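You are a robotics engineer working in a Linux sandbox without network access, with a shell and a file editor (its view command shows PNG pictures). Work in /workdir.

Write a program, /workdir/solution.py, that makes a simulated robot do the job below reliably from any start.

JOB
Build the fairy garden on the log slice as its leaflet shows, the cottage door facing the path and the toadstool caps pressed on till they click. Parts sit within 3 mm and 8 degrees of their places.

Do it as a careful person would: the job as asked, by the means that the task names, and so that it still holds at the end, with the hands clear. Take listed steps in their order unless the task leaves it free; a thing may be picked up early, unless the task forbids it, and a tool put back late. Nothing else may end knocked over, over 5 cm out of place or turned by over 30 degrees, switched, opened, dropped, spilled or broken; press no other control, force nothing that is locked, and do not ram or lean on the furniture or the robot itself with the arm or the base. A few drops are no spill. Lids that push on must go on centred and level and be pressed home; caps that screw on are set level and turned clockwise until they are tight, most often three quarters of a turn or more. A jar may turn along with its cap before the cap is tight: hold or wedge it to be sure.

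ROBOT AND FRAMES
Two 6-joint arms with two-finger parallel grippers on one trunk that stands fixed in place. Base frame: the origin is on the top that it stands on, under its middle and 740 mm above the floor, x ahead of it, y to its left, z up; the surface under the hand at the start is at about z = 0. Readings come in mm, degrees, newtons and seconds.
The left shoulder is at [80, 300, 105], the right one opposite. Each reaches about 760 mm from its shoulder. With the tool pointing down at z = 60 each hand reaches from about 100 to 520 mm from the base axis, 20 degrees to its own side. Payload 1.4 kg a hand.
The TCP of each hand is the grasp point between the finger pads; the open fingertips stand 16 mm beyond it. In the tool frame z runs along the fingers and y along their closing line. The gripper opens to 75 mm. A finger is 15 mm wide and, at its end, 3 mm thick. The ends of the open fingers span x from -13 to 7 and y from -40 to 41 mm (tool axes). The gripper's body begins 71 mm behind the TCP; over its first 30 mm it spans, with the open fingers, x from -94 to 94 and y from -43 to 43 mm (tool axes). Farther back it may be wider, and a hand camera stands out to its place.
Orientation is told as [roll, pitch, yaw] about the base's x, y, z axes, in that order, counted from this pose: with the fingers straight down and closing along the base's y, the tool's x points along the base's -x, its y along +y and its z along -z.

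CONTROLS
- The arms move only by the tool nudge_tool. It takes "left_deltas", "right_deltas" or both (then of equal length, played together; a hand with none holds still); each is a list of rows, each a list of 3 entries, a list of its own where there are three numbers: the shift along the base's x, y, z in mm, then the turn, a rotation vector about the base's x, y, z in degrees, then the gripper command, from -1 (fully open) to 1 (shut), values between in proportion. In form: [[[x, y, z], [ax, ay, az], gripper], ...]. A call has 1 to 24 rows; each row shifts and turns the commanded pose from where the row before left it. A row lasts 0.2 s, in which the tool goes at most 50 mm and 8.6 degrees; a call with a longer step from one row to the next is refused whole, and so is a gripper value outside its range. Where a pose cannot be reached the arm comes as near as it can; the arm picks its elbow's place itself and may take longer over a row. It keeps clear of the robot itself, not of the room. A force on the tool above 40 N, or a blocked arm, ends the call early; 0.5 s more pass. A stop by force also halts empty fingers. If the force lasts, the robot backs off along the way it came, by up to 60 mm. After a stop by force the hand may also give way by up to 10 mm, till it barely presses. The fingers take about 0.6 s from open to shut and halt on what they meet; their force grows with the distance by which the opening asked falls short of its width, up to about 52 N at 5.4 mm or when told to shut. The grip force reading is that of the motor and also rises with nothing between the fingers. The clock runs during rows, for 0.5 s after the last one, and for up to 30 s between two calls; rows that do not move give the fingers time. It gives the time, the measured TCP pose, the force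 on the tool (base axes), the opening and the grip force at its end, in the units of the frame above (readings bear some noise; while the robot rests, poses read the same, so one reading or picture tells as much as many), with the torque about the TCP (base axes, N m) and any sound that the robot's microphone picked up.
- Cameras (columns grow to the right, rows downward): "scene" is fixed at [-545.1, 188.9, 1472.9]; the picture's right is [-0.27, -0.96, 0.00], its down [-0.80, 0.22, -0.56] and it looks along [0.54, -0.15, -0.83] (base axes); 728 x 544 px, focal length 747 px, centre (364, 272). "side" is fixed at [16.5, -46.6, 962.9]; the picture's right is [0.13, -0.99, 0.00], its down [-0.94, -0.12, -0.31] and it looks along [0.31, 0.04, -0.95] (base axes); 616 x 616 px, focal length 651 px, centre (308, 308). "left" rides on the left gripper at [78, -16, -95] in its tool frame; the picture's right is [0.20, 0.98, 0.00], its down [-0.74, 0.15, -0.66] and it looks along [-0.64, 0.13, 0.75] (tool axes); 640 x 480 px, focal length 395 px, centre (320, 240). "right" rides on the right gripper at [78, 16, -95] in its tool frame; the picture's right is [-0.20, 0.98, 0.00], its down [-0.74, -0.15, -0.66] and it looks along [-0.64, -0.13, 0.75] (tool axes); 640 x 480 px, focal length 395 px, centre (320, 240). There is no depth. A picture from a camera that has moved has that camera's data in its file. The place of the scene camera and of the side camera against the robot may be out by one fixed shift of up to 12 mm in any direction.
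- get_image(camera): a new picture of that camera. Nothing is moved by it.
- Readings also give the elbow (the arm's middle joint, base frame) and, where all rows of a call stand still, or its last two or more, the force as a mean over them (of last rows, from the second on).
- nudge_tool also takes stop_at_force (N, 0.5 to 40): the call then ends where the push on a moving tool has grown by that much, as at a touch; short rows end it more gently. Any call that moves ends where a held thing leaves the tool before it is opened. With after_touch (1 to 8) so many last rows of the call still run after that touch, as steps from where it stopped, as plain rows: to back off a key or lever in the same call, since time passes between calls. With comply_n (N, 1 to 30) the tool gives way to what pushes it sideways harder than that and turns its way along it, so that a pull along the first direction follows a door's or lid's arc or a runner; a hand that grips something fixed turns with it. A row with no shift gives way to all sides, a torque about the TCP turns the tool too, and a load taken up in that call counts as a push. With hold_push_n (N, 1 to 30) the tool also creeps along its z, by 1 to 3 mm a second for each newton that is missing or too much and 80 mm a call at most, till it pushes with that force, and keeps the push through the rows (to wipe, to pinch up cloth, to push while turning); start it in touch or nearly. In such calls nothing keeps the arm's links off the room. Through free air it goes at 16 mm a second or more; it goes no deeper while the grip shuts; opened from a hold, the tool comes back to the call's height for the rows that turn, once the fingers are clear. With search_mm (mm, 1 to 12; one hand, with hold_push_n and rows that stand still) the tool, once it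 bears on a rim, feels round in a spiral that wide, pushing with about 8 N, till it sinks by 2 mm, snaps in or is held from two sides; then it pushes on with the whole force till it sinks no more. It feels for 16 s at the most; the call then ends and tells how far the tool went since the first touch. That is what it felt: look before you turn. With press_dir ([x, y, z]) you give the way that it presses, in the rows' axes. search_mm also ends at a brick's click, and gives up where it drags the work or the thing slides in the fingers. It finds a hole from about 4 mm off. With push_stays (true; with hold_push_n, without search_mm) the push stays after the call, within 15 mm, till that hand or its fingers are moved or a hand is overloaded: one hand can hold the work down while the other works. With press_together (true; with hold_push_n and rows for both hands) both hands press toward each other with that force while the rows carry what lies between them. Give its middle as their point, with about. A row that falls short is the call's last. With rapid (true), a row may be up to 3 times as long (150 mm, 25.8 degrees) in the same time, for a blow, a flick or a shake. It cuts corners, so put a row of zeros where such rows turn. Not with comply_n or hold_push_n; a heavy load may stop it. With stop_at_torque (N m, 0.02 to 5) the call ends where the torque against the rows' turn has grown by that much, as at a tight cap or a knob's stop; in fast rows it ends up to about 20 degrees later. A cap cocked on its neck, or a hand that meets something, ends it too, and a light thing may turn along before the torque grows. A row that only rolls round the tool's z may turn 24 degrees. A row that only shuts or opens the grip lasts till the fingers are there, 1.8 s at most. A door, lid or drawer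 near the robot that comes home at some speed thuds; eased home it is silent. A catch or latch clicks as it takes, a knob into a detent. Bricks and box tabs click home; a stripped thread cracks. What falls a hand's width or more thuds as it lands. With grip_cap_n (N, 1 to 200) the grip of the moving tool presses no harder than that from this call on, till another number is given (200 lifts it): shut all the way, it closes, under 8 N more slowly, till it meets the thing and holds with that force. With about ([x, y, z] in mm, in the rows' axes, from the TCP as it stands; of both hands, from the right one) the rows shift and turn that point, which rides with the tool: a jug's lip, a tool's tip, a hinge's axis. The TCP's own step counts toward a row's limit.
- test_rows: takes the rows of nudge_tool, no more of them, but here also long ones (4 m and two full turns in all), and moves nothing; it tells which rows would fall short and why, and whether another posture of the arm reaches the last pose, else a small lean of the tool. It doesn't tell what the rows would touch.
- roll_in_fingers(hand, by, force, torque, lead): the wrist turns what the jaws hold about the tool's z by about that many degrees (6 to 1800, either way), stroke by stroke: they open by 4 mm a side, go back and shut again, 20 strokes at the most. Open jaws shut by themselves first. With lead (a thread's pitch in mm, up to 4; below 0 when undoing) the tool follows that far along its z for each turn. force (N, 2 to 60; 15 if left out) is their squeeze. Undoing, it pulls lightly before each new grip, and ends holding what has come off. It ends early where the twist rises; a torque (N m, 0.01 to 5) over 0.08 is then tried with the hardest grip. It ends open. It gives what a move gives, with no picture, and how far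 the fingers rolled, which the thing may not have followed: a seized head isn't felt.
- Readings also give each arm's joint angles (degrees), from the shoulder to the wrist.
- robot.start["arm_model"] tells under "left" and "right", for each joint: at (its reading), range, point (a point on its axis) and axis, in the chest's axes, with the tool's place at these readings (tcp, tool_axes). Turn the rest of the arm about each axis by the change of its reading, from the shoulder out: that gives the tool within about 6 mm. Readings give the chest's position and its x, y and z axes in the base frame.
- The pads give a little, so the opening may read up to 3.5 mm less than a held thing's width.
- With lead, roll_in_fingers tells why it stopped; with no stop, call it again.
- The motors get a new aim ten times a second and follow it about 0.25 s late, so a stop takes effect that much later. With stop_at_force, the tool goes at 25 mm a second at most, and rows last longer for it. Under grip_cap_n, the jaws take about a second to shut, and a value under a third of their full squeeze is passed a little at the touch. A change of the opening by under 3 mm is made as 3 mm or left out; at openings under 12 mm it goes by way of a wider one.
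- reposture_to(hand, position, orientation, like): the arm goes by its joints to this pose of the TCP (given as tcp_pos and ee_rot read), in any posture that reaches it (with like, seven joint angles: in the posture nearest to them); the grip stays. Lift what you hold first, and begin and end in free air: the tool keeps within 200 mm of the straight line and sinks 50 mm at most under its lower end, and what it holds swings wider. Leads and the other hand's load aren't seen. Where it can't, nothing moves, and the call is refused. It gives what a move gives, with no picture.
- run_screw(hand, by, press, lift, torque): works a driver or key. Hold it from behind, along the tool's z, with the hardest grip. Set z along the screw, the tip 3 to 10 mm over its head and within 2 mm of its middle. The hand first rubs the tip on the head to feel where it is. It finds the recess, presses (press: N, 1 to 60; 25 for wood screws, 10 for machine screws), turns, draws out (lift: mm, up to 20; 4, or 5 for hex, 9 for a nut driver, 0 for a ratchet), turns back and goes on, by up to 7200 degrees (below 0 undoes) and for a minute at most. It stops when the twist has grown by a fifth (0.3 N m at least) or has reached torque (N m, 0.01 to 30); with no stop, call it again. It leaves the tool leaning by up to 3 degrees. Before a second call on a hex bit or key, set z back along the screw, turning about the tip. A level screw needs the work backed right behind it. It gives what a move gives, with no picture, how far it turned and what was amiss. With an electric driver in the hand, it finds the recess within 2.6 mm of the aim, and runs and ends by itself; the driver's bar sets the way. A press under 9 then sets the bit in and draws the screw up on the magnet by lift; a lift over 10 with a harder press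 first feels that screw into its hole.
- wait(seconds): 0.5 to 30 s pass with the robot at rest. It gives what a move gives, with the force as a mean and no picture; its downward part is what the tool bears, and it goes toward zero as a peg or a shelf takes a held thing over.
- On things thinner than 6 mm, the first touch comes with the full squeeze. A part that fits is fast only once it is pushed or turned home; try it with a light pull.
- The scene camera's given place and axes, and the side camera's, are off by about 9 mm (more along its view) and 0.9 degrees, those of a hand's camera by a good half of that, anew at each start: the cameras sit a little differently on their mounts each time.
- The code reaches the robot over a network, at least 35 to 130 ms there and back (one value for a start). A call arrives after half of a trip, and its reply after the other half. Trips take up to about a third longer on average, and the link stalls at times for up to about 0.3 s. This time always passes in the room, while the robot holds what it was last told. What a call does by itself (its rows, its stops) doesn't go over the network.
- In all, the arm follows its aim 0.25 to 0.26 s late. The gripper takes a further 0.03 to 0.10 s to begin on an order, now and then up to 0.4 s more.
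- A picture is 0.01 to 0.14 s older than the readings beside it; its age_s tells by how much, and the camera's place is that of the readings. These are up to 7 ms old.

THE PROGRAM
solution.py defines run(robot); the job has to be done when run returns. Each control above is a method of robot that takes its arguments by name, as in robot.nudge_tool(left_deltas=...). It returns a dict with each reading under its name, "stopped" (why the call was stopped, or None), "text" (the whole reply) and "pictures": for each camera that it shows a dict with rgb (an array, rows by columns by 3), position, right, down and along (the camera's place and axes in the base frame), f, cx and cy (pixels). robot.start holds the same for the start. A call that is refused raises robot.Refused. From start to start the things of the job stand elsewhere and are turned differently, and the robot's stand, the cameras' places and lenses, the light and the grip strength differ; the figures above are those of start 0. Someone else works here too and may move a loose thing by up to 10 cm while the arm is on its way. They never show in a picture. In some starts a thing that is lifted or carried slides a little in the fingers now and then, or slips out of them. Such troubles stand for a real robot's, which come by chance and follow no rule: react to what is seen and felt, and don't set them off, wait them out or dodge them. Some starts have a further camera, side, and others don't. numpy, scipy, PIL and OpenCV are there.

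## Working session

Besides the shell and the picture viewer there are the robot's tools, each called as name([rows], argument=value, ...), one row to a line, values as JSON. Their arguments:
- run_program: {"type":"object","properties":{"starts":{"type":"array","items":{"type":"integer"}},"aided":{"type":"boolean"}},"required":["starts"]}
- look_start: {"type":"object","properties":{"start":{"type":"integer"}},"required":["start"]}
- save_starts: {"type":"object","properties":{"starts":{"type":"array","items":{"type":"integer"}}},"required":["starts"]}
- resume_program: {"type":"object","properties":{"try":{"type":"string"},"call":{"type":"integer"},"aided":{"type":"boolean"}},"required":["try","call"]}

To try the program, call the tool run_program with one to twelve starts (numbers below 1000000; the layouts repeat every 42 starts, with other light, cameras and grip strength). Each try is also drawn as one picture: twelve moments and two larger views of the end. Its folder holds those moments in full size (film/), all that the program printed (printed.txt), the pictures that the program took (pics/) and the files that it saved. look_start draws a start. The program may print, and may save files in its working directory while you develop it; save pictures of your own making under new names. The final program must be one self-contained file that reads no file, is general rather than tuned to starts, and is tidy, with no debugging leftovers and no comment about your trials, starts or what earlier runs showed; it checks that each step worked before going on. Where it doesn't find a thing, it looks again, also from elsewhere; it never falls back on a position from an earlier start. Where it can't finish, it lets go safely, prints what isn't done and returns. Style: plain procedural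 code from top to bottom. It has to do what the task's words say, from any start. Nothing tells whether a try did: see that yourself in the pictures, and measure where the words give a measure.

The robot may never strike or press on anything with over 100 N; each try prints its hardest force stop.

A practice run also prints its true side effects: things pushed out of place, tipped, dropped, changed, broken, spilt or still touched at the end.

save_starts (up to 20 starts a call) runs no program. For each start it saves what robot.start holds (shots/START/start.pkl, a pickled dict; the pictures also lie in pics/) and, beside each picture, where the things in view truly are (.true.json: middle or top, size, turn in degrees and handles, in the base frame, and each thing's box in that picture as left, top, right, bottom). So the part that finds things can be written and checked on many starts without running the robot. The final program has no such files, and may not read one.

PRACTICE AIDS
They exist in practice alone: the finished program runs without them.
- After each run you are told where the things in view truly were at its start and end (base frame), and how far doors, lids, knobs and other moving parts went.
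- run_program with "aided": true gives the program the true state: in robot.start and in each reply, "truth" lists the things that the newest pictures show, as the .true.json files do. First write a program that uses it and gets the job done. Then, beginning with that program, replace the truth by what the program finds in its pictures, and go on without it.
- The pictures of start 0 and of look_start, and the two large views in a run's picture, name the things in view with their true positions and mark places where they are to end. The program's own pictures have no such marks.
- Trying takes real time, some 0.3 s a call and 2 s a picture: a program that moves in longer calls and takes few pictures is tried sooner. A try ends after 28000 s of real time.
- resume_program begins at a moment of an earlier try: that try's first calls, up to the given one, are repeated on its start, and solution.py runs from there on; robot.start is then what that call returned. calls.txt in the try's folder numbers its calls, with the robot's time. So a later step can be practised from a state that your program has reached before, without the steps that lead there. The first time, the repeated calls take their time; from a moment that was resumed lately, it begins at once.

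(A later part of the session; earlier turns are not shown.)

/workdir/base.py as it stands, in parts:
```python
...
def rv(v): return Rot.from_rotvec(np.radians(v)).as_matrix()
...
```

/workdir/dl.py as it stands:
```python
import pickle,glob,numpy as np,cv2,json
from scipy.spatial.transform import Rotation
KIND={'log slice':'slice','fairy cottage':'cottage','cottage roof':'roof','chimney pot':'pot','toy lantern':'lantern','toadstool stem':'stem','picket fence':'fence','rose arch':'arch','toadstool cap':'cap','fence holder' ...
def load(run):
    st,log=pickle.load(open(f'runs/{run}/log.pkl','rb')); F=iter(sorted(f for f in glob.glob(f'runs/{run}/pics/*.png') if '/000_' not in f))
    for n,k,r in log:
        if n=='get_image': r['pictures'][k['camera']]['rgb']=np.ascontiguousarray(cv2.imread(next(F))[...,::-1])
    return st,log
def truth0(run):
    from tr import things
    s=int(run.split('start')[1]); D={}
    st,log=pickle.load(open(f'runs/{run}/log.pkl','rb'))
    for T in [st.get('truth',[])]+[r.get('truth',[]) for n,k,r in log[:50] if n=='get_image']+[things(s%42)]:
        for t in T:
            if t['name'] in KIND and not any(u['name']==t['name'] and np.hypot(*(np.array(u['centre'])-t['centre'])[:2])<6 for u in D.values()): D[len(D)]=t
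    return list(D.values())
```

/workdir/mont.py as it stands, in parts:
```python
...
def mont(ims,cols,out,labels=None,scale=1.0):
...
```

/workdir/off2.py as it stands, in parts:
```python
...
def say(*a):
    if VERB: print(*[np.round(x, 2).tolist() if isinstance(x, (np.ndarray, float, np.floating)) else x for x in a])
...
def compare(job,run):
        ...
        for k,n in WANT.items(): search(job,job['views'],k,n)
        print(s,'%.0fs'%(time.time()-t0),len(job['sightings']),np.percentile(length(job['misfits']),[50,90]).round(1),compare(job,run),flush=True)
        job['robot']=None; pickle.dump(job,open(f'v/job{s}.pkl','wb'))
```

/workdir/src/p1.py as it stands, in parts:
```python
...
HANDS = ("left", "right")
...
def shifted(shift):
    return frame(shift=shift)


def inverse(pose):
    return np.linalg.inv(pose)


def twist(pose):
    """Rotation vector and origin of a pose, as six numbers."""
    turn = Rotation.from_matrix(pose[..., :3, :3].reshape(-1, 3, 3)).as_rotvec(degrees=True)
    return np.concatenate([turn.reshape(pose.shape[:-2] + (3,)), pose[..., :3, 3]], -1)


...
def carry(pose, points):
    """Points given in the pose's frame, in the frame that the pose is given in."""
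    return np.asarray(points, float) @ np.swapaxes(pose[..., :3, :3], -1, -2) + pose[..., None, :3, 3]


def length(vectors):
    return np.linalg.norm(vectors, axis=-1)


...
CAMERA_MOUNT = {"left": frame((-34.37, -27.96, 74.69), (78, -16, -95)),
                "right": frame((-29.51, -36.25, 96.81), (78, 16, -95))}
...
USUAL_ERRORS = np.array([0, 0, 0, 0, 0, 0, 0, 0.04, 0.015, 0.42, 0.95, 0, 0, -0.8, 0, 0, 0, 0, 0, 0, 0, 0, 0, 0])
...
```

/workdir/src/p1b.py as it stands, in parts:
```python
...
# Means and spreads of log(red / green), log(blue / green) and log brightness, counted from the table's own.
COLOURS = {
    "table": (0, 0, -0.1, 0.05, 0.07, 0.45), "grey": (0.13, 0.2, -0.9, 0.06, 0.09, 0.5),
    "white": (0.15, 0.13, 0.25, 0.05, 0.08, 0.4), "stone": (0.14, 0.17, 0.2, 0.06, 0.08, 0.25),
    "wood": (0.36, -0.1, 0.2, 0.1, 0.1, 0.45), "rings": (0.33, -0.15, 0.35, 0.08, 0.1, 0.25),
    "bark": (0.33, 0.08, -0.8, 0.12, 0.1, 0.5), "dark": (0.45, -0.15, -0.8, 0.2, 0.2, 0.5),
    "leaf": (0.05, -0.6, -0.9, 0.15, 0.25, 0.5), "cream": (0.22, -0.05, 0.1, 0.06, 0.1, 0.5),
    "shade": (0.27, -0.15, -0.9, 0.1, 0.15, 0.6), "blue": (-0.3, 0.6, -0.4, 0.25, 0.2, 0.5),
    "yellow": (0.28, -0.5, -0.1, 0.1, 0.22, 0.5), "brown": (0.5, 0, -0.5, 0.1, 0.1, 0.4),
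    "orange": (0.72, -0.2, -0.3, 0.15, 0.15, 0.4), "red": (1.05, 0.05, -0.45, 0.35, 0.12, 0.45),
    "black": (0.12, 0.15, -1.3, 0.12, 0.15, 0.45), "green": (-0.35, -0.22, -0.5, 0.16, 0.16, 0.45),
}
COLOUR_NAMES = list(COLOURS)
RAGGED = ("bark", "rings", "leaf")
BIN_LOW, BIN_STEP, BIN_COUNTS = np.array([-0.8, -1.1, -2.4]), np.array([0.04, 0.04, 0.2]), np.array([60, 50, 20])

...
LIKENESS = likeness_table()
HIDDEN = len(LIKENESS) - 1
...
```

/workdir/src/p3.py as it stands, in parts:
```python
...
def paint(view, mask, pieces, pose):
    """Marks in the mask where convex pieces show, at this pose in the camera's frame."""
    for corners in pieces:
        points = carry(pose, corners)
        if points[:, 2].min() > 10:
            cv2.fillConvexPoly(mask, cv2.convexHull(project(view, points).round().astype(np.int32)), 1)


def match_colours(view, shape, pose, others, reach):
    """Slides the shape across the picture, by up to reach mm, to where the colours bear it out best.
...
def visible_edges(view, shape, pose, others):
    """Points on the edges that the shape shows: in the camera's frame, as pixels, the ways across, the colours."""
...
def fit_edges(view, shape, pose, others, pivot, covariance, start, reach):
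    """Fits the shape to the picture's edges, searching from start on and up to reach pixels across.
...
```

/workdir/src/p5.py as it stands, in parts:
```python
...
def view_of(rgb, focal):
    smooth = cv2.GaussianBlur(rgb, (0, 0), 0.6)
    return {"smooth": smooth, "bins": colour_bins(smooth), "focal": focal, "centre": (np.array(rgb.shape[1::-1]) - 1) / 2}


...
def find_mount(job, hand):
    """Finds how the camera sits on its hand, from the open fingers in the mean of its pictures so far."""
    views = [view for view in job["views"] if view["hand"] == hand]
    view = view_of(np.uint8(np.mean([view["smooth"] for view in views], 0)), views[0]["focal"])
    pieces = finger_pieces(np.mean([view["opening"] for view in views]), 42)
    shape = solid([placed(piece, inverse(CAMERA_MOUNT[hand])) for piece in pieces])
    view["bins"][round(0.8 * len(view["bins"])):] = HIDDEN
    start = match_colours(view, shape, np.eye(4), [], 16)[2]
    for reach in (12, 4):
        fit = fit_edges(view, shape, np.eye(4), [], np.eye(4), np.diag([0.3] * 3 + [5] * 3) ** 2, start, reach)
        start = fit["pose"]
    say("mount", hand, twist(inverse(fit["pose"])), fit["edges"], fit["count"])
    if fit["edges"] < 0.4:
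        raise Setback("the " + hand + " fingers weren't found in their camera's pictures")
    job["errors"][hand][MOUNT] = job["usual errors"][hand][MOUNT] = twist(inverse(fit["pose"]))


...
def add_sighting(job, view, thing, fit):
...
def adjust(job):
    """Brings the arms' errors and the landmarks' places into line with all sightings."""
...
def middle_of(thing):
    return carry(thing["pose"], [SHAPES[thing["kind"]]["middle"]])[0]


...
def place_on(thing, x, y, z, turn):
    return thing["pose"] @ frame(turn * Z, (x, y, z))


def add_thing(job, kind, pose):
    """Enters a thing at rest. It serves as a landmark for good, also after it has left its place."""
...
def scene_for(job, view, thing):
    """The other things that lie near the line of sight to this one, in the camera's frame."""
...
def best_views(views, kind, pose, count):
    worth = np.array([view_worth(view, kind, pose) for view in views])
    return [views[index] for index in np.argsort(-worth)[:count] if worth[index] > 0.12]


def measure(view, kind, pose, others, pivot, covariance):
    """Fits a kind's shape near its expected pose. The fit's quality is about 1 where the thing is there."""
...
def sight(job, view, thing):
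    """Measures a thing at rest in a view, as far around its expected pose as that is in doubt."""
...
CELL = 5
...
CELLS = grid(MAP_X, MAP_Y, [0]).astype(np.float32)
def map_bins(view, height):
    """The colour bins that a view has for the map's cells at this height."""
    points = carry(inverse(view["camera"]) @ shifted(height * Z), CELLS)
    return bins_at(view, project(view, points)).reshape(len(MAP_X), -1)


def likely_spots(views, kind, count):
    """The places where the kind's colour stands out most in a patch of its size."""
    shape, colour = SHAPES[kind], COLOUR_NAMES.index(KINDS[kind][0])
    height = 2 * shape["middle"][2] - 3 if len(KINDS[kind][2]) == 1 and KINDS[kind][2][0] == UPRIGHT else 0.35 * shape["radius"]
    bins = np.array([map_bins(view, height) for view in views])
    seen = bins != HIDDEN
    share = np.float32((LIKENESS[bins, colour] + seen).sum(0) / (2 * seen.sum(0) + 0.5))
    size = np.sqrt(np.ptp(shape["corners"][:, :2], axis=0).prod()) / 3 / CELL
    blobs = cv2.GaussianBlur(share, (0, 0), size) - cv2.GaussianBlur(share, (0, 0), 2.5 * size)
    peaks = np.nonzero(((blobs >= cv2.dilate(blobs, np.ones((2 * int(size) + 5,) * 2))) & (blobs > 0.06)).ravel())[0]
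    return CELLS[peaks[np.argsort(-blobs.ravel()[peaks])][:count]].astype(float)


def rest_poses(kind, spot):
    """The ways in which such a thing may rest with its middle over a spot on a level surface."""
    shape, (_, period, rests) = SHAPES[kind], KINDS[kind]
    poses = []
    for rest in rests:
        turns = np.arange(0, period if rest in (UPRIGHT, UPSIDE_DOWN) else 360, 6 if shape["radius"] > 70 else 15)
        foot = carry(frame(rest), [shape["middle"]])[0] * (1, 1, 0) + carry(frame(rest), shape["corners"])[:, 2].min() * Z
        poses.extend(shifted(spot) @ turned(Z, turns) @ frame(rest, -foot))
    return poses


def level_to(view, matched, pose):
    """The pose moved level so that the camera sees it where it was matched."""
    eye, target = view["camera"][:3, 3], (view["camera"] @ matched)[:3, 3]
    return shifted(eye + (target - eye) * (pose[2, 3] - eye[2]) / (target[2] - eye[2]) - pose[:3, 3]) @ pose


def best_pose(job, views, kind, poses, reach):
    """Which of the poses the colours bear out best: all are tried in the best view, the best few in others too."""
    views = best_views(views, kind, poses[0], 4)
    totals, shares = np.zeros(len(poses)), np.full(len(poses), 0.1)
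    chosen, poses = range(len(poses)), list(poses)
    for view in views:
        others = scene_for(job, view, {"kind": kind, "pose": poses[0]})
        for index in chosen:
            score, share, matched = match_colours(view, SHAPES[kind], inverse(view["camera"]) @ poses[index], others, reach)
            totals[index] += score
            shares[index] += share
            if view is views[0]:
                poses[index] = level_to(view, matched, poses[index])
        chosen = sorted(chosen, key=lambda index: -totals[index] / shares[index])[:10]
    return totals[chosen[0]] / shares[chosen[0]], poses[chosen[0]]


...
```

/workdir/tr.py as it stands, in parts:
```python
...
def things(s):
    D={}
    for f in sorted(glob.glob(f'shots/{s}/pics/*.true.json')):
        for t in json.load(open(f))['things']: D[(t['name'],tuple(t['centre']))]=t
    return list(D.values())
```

View /workdir/v/a.png

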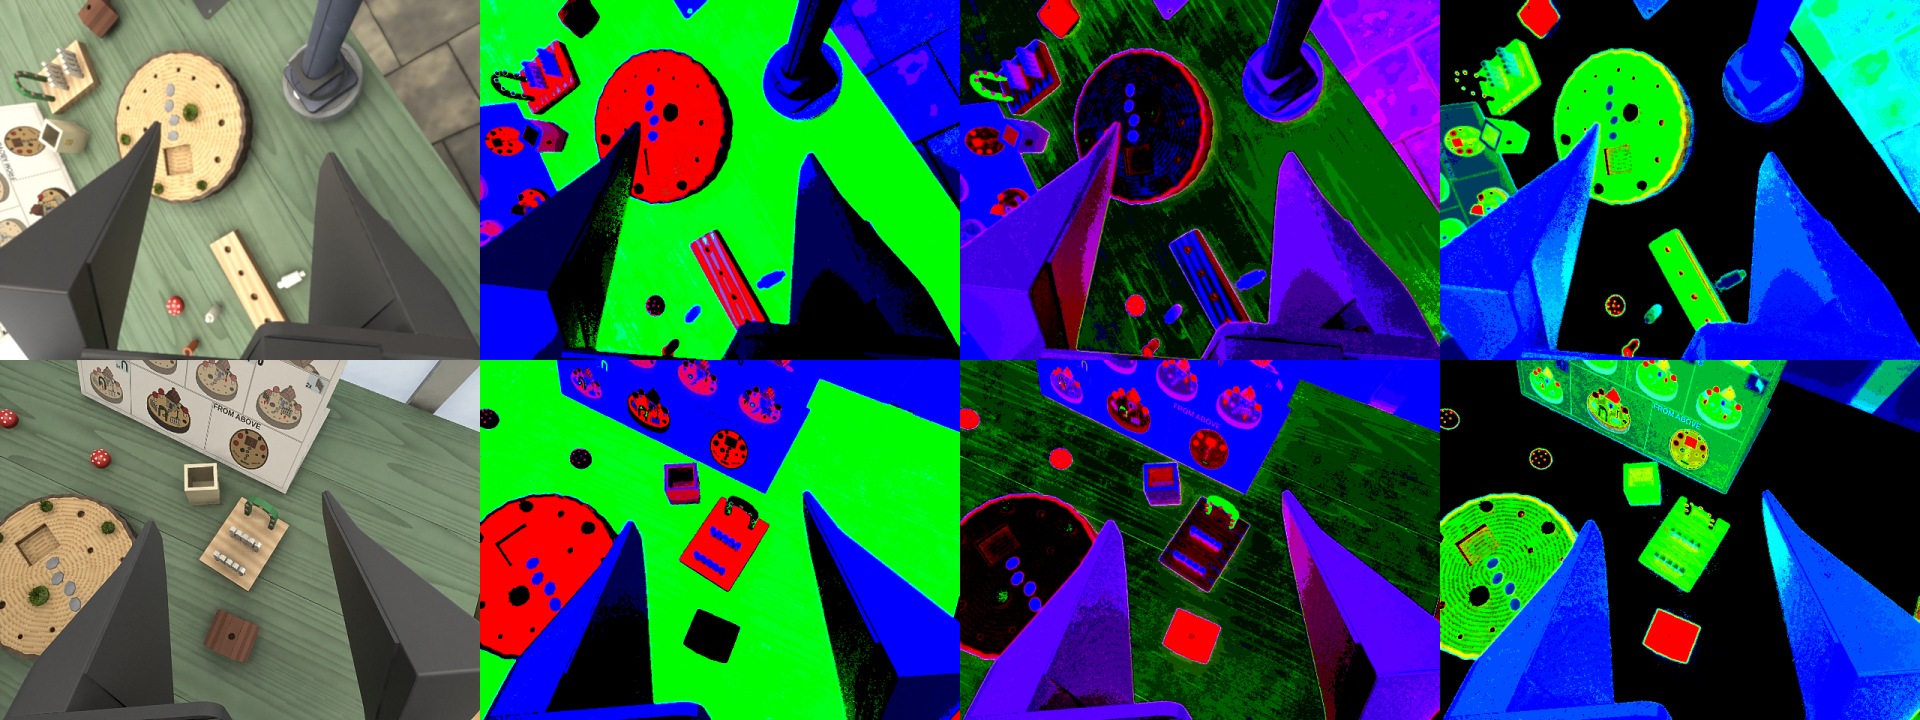

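```bash
cd /workdir; cat > t.py <<'E'
import off2; from off2 import *
import base as B
P,Xs=pickle.load(open('fing2.pkl','rb')); C=pickle.load(open('cal5.pkl','rb'))[4]
off2.VERB=False; ims=[]; lab=[]
of=off2.fit_edges
def fe(view,shape,pose,o,p,c,start,reach):
    f=of(view,shape,pose,o,p,c,start,reach); L.append((view,shape,start,f)); return f
off2.fit_edges=fe
for s in (0,1,2,3,4,14,17,19,21,24,30,34):
    st,log=load('011_start%d'%s)
    for h in HANDS:
        L=[]; job={'views':[{**view_of(r['pictures'][h]['rgb'],395.1),'hand':h,'opening':75} for n,k,r in log if n=='get_image' and k['camera']==h],'errors':{h:USUAL_ERRORS.copy()},'usual errors':{h:USUAL_ERRORS.copy()}}
        try: find_mount(job,h)
        except Setback: pass
        v,sh,_,f=L[-1]; Mo=CAMERA_MOUNT[h]@inverse(f['pose']); x=Xs[(s,h)]; HE=C[h][1]; M2=np.eye(4); M2[:3,:3]=B.rv(x[:3])@HE[0]; M2[:3,3]=HE[1]+x[3:]
        d=twist(Mo@inverse(M2)); print(s,h,d.round(1),round(f['edges'],2))
        if len(ims)<6 and (f['edges']<.45 or s==0 or length(d[3:])>1.5):
            im=(255*(v['smooth']/255.)**.7).astype('u1')
            for P_,col in((L[0][2],(255,0,0)),(f['pose'],(0,255,255))):
                for u in visible_edges(v,sh,P_,[])[1]: im[int(round(u[1])),int(round(u[0]))]=col
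            ims.append(im[120:400]); lab.append(f'{s}{h}')
mont(ims,3,'v/a.png',lab)
E
python t.py
```

```text
0 left [-0.   0.1 -0.1  0.  -0.1 -0.3] 0.54
0 right [ 0.1  0.1  0.2  0.   0.1 -0.2] 0.55
1 left [-0.1  0.2 -0.3  0.  -0.2 -0.3] 0.5
1 right [ 0.1  0.1  0.1  0.   0.1 -0.3] 0.56
2 left [-0.1  0.2 -0.1  0.  -0.1 -0.2] 0.55
2 right [ 0.1  0.3  0.1  0.1  0.  -0.1] 0.6
3 left [ 0.   0.1 -0.  -0.  -0.1 -0.1] 0.52
3 right [ 0.1  0.3  0.2  0.1  0.1 -0.1] 0.54
4 left [-0.2  0.2 -0.3  0.  -0.2 -0.2] 0.54
4 right [ 0.2  0.2  0.2 -0.   0.1 -0.2] 0.54
14 left [-0.   0.2 -0.2  0.2 -0.2 -0.4] 0.49
14 right [ 0.1 -0.   0.1  0.1  0.1 -0.4] 0.55
17 left [-0.4  0.3 -0.3 -2.5  1.8  4.3] 0.31
17 right [ 0.1  0.1  0.2  0.1  0.2 -0.4] 0.57
19 left [-0.1  0.2 -0.1  0.  -0.1 -0.2] 0.53
19 right [ 0.   0.3  0.1  0.1  0.1 -0.3] 0.56
21 left [ 0.   0.3  0.   0.1  0.  -0.2] 0.54
21 right [ 0.   0.1  0.   0.   0.  -0.2] 0.53
24 left [-0.1  0.2 -0.2  0.1 -0.1 -0.3] 0.55
24 right [ 0.2  0.1  0.2 -0.   0.1 -0.2] 0.55
30 left [-0.1  0.2 -0.3  0.  -0.2 -0.2] 0.54
30 right [ 0.2  0.2  0.3 -0.   0.1 -0.2] 0.55
34 left [ 0.   0.1 -0.   0.  -0.  -0.2] 0.54
34 right [ 0.1  0.2  0.1  0.   0.  -0.2] 0.53
```

View /workdir/v/a.png

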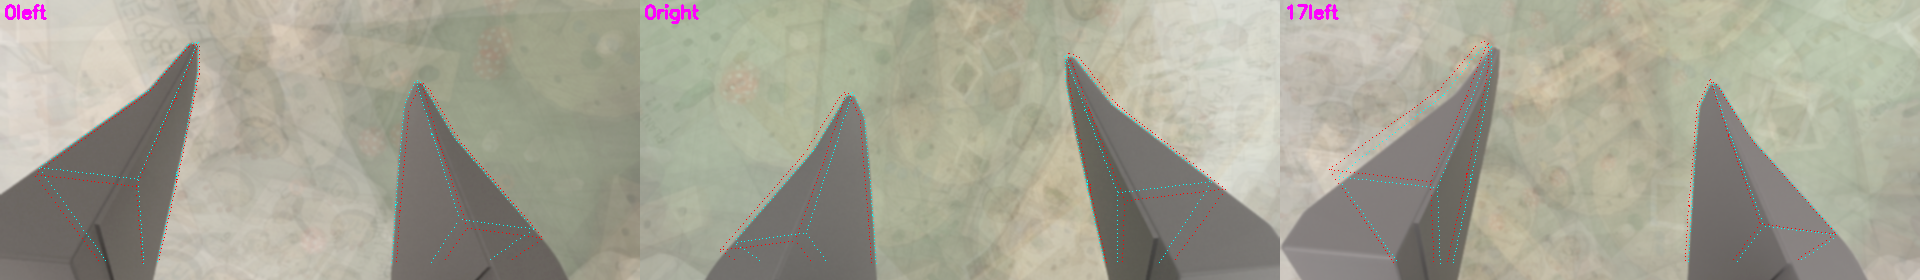

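```bash
cd /workdir; python - <<'E'
s=open('src/p5.py').read()
a=s.index('    start = match_colours(view, shape, np.eye(4), [], 16)'); b=s.index('    say("mount"')
s=s[:a]+'''    starts = [match_colours(view, shape, shifted(depth * Z), [], 20)[2] for depth in range(-15, 16, 5)]
    fit = max((fit_edges(view, shape, np.eye(4), [], np.eye(4), np.diag([0.3] * 3 + [6] * 3) ** 2, start, 8) for start in starts),
              key=lambda fit: fit["edges"])
'''+s[b:]
open('src/p5.py','w').write(s)
E
python colfit.py 17 19 21 24 30 34 | cut -c1-200
cat > t.py <<'E'
import pickle,numpy as np,cv2
A=[pickle.load(open(f'v/col{s}.pkl','rb')) for s in(0,17)]; ims=[]
for n in A[0]:
    X=np.concatenate([a[n].reshape(-1,3) for a in A]); 
    if len(X)<5: continue
    print(n,len(X),np.median(X,0).round(2),(np.diff(np.percentile(X,[5,95],axis=0),axis=0)[0]/3.3).round(2)); col=[]
    for j,lo,hi in ((1,-1.2,.8),(2,-2.4,1.2)):
        H=np.histogram2d(X[:,j],X[:,0],(100,110),((lo,hi),(-.8,1.4)))[0]; H=np.log1p(H); im=cv2.applyColorMap((H/H.max()*255).astype('u1')[::-1],cv2.COLORMAP_INFERNO); im=cv2.resize(im,None,fx=2,fy=2,interpolation=0)
        for a in (-.5,0,.5,1): cv2.line(im,(int((a+.8)*100),0),(int((a+.8)*100),240),(70,70,70) if a else (0,150,0),1)
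        for a in (-2,-1,-.5,0,.5,1): y=int(200-(a-lo)/(hi-lo)*200); cv2.line(im,(0,y),(300,y),(70,70,70) if a else (0,150,0),1)
        col.append(im)
    im=np.vstack(col); cv2.putText(im,n,(2,14),0,.5,(255,255,255),1); ims.append(im)
ims+=[ims[0]*0]*(18-len(ims))
cv2.imwrite('v/a.png',np.vstack([np.hstack(ims[:9]),np.hstack(ims[9:])]))
E
python t.py
```

```text
17 ['gauge 9.7 0.12 err 0.6/1.4 minq 0.69']
19 ['gauge 7.9 0.38 err 0.4/0.7 minq 0.65', 'MISS toadstool stem [190.0, 219.0, 8.0]']
21 ['gauge 2.3 0.17 err 0.5/0.9 minq 0.69']
24 ['gauge 6.3 0.56 err 0.7/1.4 minq 0.69', 'MISS chimney pot [338.0, 409.0, 8.0]']
30 ['gauge 5.2 -0.64 err 0.7/1.3 minq 0.71']
34 ['gauge 2.6 0.10 err 0.5/0.9 minq 0.72']
table 22500 [ 0.   -0.   -0.02] [0.02 0.01 0.13]
grey 13200 [ 0.14  0.18 -0.56] [0.03 0.06 0.27]
white 43911 [0.15 0.12 0.3 ] [0.03 0.03 0.23]
stone 1320 [0.14 0.18 0.24] [0.03 0.03 0.07]
wood 14728 [ 0.3  -0.06  0.33] [0.03 0.03 0.27]
rings 52715 [ 0.31 -0.12  0.38] [0.04 0.03 0.1 ]
bark 13335 [ 0.28  0.   -0.35] [0.03 0.05 0.45]
dark 406 [ 0.43 -0.29 -0.87] [0.08 0.18 0.35]
leaf 3234 [ 0.11 -0.52 -0.51] [0.11 0.22 0.4 ]
cream 4892 [0.19 0.   0.22] [0.03 0.03 0.26]
shade 3148 [ 0.24 -0.04 -0.45] [0.02 0.04 0.22]
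blue 41 [-0.11  0.53 -0.54] [0.13 0.12 0.15]
yellow 535 [ 0.27 -0.47  0.12] [0.03 0.09 0.16]
brown 8591 [ 0.48 -0.02 -0.27] [0.03 0.02 0.22]
orange 6467 [ 0.71 -0.2  -0.46] [0.07 0.07 0.28]
red 38211 [ 0.96  0.09 -0.19] [0.28 0.07 0.43]
black 5480 [ 0.2   0.12 -0.66] [0.14 0.1  0.22]
green 6210 [-0.23 -0.22 -0.37] [0.21 0.13 0.28]
```

View /workdir/v/a.png

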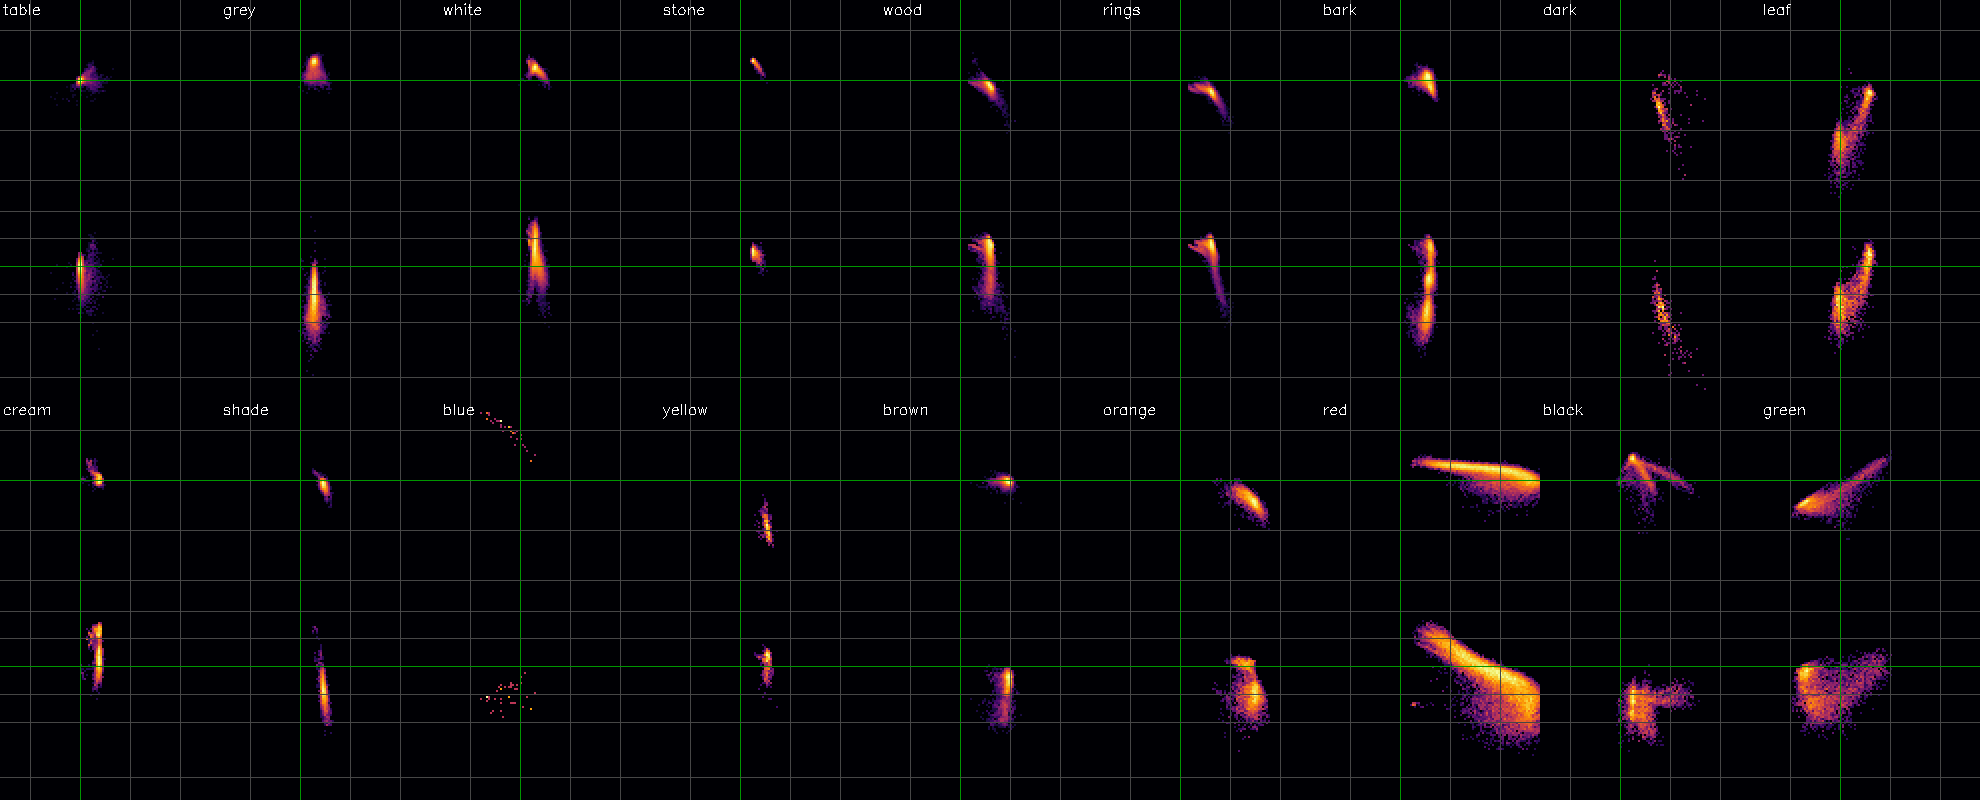

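```bash
cd /workdir; python - <<'E'
s=open('src/p1b.py').read()
a=s.index('COLOURS = {'); b=s.index('COLOUR_NAMES =')
s=s[:a]+'''COLOURS = {
    "table": (0, 0, -0.15, 0.03, 0.03, 0.35), "grey": (0.14, 0.17, -0.65, 0.04, 0.07, 0.4),
    "white": (0.16, 0.12, 0.25, 0.04, 0.05, 0.35), "stone": (0.14, 0.18, 0.15, 0.04, 0.05, 0.25),
    "wood": (0.3, -0.07, 0.25, 0.05, 0.05, 0.35), "rings": (0.3, -0.13, 0.3, 0.06, 0.05, 0.25),
    "bark": (0.28, 0, -0.45, 0.04, 0.06, 0.5), "dark": (0.43, -0.27, -0.8, 0.1, 0.18, 0.45),
    "leaf": (0.06, -0.55, -0.55, 0.12, 0.22, 0.45), "cream": (0.19, -0.01, 0.15, 0.035, 0.045, 0.4),
    "shade": (0.24, -0.05, -0.55, 0.035, 0.055, 0.35), "blue": (-0.2, 0.55, -0.5, 0.2, 0.15, 0.4),
    "yellow": (0.27, -0.48, 0.05, 0.05, 0.12, 0.35), "brown": (0.48, -0.02, -0.35, 0.05, 0.04, 0.35),
    "orange": (0.71, -0.2, -0.4, 0.09, 0.09, 0.35), "red": (0.95, 0.07, -0.25, 0.28, 0.08, 0.45),
    "black": (0.18, 0.12, -0.8, 0.1, 0.1, 0.3), "green": (-0.28, -0.22, -0.4, 0.16, 0.12, 0.35),
}
'''+s[b:]
s=s.replace("np.array([-0.8, -1.1, -2.4]), np.array([0.04, 0.04, 0.2]), np.array([60, 50, 20])","np.array([-0.6, -0.9, -2]), np.array([0.025, 0.025, 0.25]), np.array([76, 64, 12])")
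open('src/p1b.py','w').write(s)
s=open('src/p5.py').read()
a=s.index('def best_pose'); 
s=s[:a]+'''def rank_poses(job, views, kind, poses, reach):
    """The poses that the colours bear out best, with their scores: all are tried in one view, a few in others too."""
    views = best_views(views, kind, poses[0], 4)
    totals, shares = np.zeros(len(poses)), np.full(len(poses), 0.1)
    chosen, poses = range(len(poses)), list(poses)
    for view in views:
        others = scene_for(job, view, {"kind": kind, "pose": poses[0]})
        for index in chosen:
            score, share, matched = match_colours(view, SHAPES[kind], inverse(view["camera"]) @ poses[index], others, reach)
            totals[index] += score
            shares[index] += share
            if view is views[0]:
                poses[index] = level_to(view, matched, poses[index])
        chosen = sorted(chosen, key=lambda index: -totals[index] / shares[index] - upright_bonus(poses[index]))[:12]
    return totals[chosen[0]] / shares[chosen[0]], [poses[index] for index in chosen]


def upright_bonus(pose):
    return 0.06 * (pose[2, 2] > 0.99)


def mean_quality(fits):
    return sum(fit["quality"] * fit["share"] for fit in fits) / (sum(fit["share"] for fit in fits) + 0.15)


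def choose_pose(job, views, kind, poses):
    """Lets the edges decide between the first few poses that differ clearly."""
    distinct = []
    for pose in poses:
        if all(length(twist(inverse(other) @ pose)[:3]) > 40 for other in distinct):
            distinct.append(pose)
    if len(distinct) == 1 or kind == "slice":
        return distinct[0]
    views, marks = best_views(views, kind, poses[0], 3), []
    for pose in distinct[:5]:
        thing, covariance = {"kind": kind, "pose": pose}, np.diag([0.3, 0.3, 6, 3, 3, 0.7]) ** 2
        marks.append(upright_bonus(pose) + mean_quality([
            measure(view, kind, inverse(view["camera"]) @ pose, scene_for(job, view, thing),
                    inverse(view["camera"]) @ shifted(middle_of(thing)), covariance) for view in views]))
    say("choose", np.array(marks), [twist(p)[:3].round().tolist() for p in distinct[:5]])
    return distinct[np.argmax(marks)]


def confirm(job, views, kind, pose):
    """Enters a thing near this pose, if its shape fits in the views that should show it."""
    known = {key: list(job[key]) for key in ("landmarks", "things", "sightings")}
    thing, fits = add_thing(job, kind, pose), []
    for view in best_views(views, kind, pose, 8):
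        fits.append(sight(job, view, thing))
        if fits[-1]["quality"] > GOOD_FIT and fits[-1]["share"] > 0.35:
            add_sighting(job, view, thing, fits[-1])
    thing["quality"] = mean_quality(fits)
    say("confirm", kind, middle_of(thing), thing["quality"], np.array([f["edges"] for f in fits]), np.array([f["colours"] for f in fits]))
    if thing["quality"] > GOOD_FIT:
        return thing
    REJECTED.append((kind, middle_of(thing).round().tolist(), round(float(thing["quality"]), 2)))
    job.update(known)
    adjust(job)
    return None


def vacant(job, kind, pose):
    """Whether such a thing could be here without running into the mast or a known thing."""
    middle = middle_of({"kind": kind, "pose": pose})
    inner = (middle + carry(pose, SHAPES[kind]["corners"][::3])) / 2
    return length(middle[:2]) > 60 and not any(
        (carry(inverse(thing["pose"]), inner) @ np.swapaxes(SHAPES[thing["kind"]]["faces"][..., :3], 1, 2)
         + SHAPES[thing["kind"]]["faces"][:, None, :, 3] < 0).all(-1).any(0).mean() > 0.3 or length(middle - middle_of(thing)) < 10
        for thing in job["things"])


def identify(job, views, kind, wanted, groups, reach):
    """Tries groups of poses, one group to a place, and gives the things of the kind that turn out to be there."""
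    found = []
    ranked = sorted((rank_poses(job, views, kind, poses, reach) for poses in groups), key=lambda pair: -pair[0])
    say(kind, [(round(float(s), 2), *p[0][:2, 3].round().tolist()) for s, p in ranked])
    for score, poses in ranked:
        if score > 0.35 and len(found) < wanted and vacant(job, kind, poses[0]):
            thing = confirm(job, views, kind, choose_pose(job, views, kind, poses))
            found += [thing] if thing else []
    return found


def search(job, views, kind, wanted):
    """Looks for things of a kind in the views, first in the holders' holes, and gives those that it finds."""
    sockets = [[place_on(holder, *socket)] for holder in job["things"] for socket in SOCKETS.get(holder["kind"], {}).get(kind, [])]
    found = identify(job, views, kind, wanted, sockets, 5)
    if len(found) < wanted:
        groups = [rest_poses(kind, spot) for spot in likely_spots(job, views, kind, wanted - len(found) + 5)]
        found += identify(job, views, kind, wanted - len(found), groups, 50 if kind == "slice" else 18)
    return found
GOOD_FIT = 0.3
REJECTED = []
'''
a=s.index('def likely_spots'); b=s.index('def rest_poses')
s=s[:a]+'''def covered_by(view, things):
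    mask = np.zeros(view["bins"].shape, np.uint8)
    for thing in things:
        paint(view, mask, SHAPES[thing["kind"]]["pieces"], inverse(view["camera"]) @ thing["pose"])
    return mask


def likely_spots(job, views, kind, count):
    """The places where the kind's colour stands out most in a patch of its size, apart from known things."""
    shape, colour = SHAPES[kind], COLOUR_NAMES.index(KINDS[kind][0])
    height = min(shape["middle"][2] + 5, 36)
    bins = np.array([map_bins({**view, "bins": np.where(covered_by(view, job["things"]), HIDDEN, view["bins"])}, height) for view in views])
    seen = bins != HIDDEN
    share = np.float32((LIKENESS[bins, colour] + seen).sum(0) / (2 * seen.sum(0) + 1))
    size = np.sqrt(np.ptp(shape["corners"][:, :2], axis=0).prod()) / 3 / CELL
    blobs = cv2.GaussianBlur(share, (0, 0), size) - cv2.GaussianBlur(share, (0, 0), 2.5 * size)
    peaks = np.nonzero(((blobs >= cv2.dilate(blobs, np.ones((2 * int(size) + 5,) * 2))) & (blobs > 0.05)).ravel())[0]
    return CELLS[peaks[np.argsort(-blobs.ravel()[peaks])][:count]].astype(float)


'''+s[b:]
open('src/p5.py','w').write(s)
s=open('off2.py').read()
s=s.replace("compare(job,run),flush=True)","compare(job,run),REJECTED,' '.join('%s%d'%(t['kind'][:3],100*t['quality']) for t in job['things']),flush=True); REJECTED.clear()")
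open('off2.py','w').write(s)
E
(python off2.py 0 1 2 3 4 14 & python off2.py 17 19 21 24 30 34; wait) 2>&1 | cut -c1-600
```

```text
17 16s 112 [1.3 2. ] ['gauge 9.4 0.11 err 0.7/1.4 minq 0.32'] [] sli70 fen49 peg54 roo52 cot53 cap45 cap43 cap43 ste46 ste42 ste44 arc31 fen50 fen51 lan57 pot42
0 19s 95 [1.5 2.4] ['gauge 9.6 -0.01 err 2.5/29.4 minq 0.41', 'MISS toy lantern [37.0, 93.0, 49.0]', 'MISS picket fence [579.0, -211.0, 31.0]', 'OFF peg holder d29.4 tilt 0/0 dyaw 0 z 10'] [('stem', [-59.0, 11.0, 8.0], 0.19), ('fence', [-5.0, -339.0, 3.0], 0.08), ('fence', [-29.0, -305.0, 3.0], 0.07), ('fence', [-99.0, 609.0, 3.0], 0.11)] sli68 fen51 peg44 roo56 cot60 cap46 cap47 cap49 ste47 ste40 ste45 arc42 fen45 pot62
19 20s 113 [1.3 2.2] ['gauge 7.7 0.48 err 0.4/1.2 minq 0.40'] [] sli68 fen53 peg67 roo63 cot60 cap51 cap49 cap47 ste58 ste48 ste43 arc39 fen55 fen44 lan55 pot47
1 19s 99 [1.3 2.4] ['gauge 6.0 0.15 err 0.5/0.9 minq 0.42'] [] sli72 fen59 peg70 roo60 cot77 cap50 cap46 cap51 ste57 ste58 ste48 arc41 fen56 fen51 lan61 pot54
21 20s 89 [1.2 2.1] ['gauge 1.6 0.17 err 0.6/0.8 minq 0.34', 'OFF cottage d0.8 tilt 0/0 dyaw -179 z 30'] [] sli70 fen57 peg75 roo53 cot60 cap45 cap48 cap51 ste47 ste38 ste45 arc34 fen50 fen54 lan57 pot53
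2 22s 105 [1.2 1.7] ['gauge 3.1 0.15 err 0.7/1.3 minq 0.32'] [] sli68 fen53 peg71 roo52 cot72 cap53 cap53 cap47 ste49 ste46 ste43 arc31 fen43 fen36 lan62 pot59
24 22s 115 [1.4 2.7] ['gauge 8.0 0.70 err 0.8/1.4 minq 0.39'] [] sli70 fen53 peg73 roo56 cot71 cap48 cap46 cap43 ste50 ste54 ste50 arc39 fen47 fen50 lan63 pot62
3 24s 92 [1.4 3.6] ['gauge 5.3 1.14 err 0.7/1.5 minq 0.37', 'MISS toadstool cap [502.0, 65.0, 10.0]', 'MISS toadstool cap [247.0, 202.0, 10.0]'] [('cap', [257.0, 196.0, 10.0], 0.3), ('cap', [485.0, 12.0, 10.0], 0.03)] sli65 fen55 peg73 roo58 cot62 cap40 ste52 ste53 ste54 arc37 fen51 fen52 lan60 pot55
30 18s 109 [1.5 2.7] ['gauge 4.4 -0.87 err 0.7/1.7 minq 0.35', 'OFF cottage d0.8 tilt 0/0 dyaw 179 z 30'] [] sli71 fen55 peg67 roo54 cot70 cap46 cap38 cap35 ste57 ste52 ste51 arc41 fen56 fen57 lan60 pot48
4 20s 100 [1.7 3.1] ['gauge 3.8 0.54 err 1.3/2.0 minq 0.32'] [] sli70 fen45 peg61 roo55 cot63 cap50 cap37 cap42 ste61 ste45 ste40 arc32 fen41 fen35 lan58 pot50
34 23s 106 [1.3 2.2] ['gauge 2.0 0.11 err 0.5/1.0 minq 0.36'] [('stem', [-73.0, -403.0, 8.0], 0.0)] sli73 fen57 peg69 roo56 cot72 cap50 cap48 cap44 ste52 ste52 ste50 arc35 fen53 fen47 lan65 pot52
14 20s 111 [1.3 2.1] ['gauge 3.4 0.54 err 0.4/0.9 minq 0.37'] [] sli71 fen55 peg70 roo49 cot68 cap47 cap44 cap41 ste43 ste41 ste43 arc37 fen54 fen56 lan62 pot49
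```

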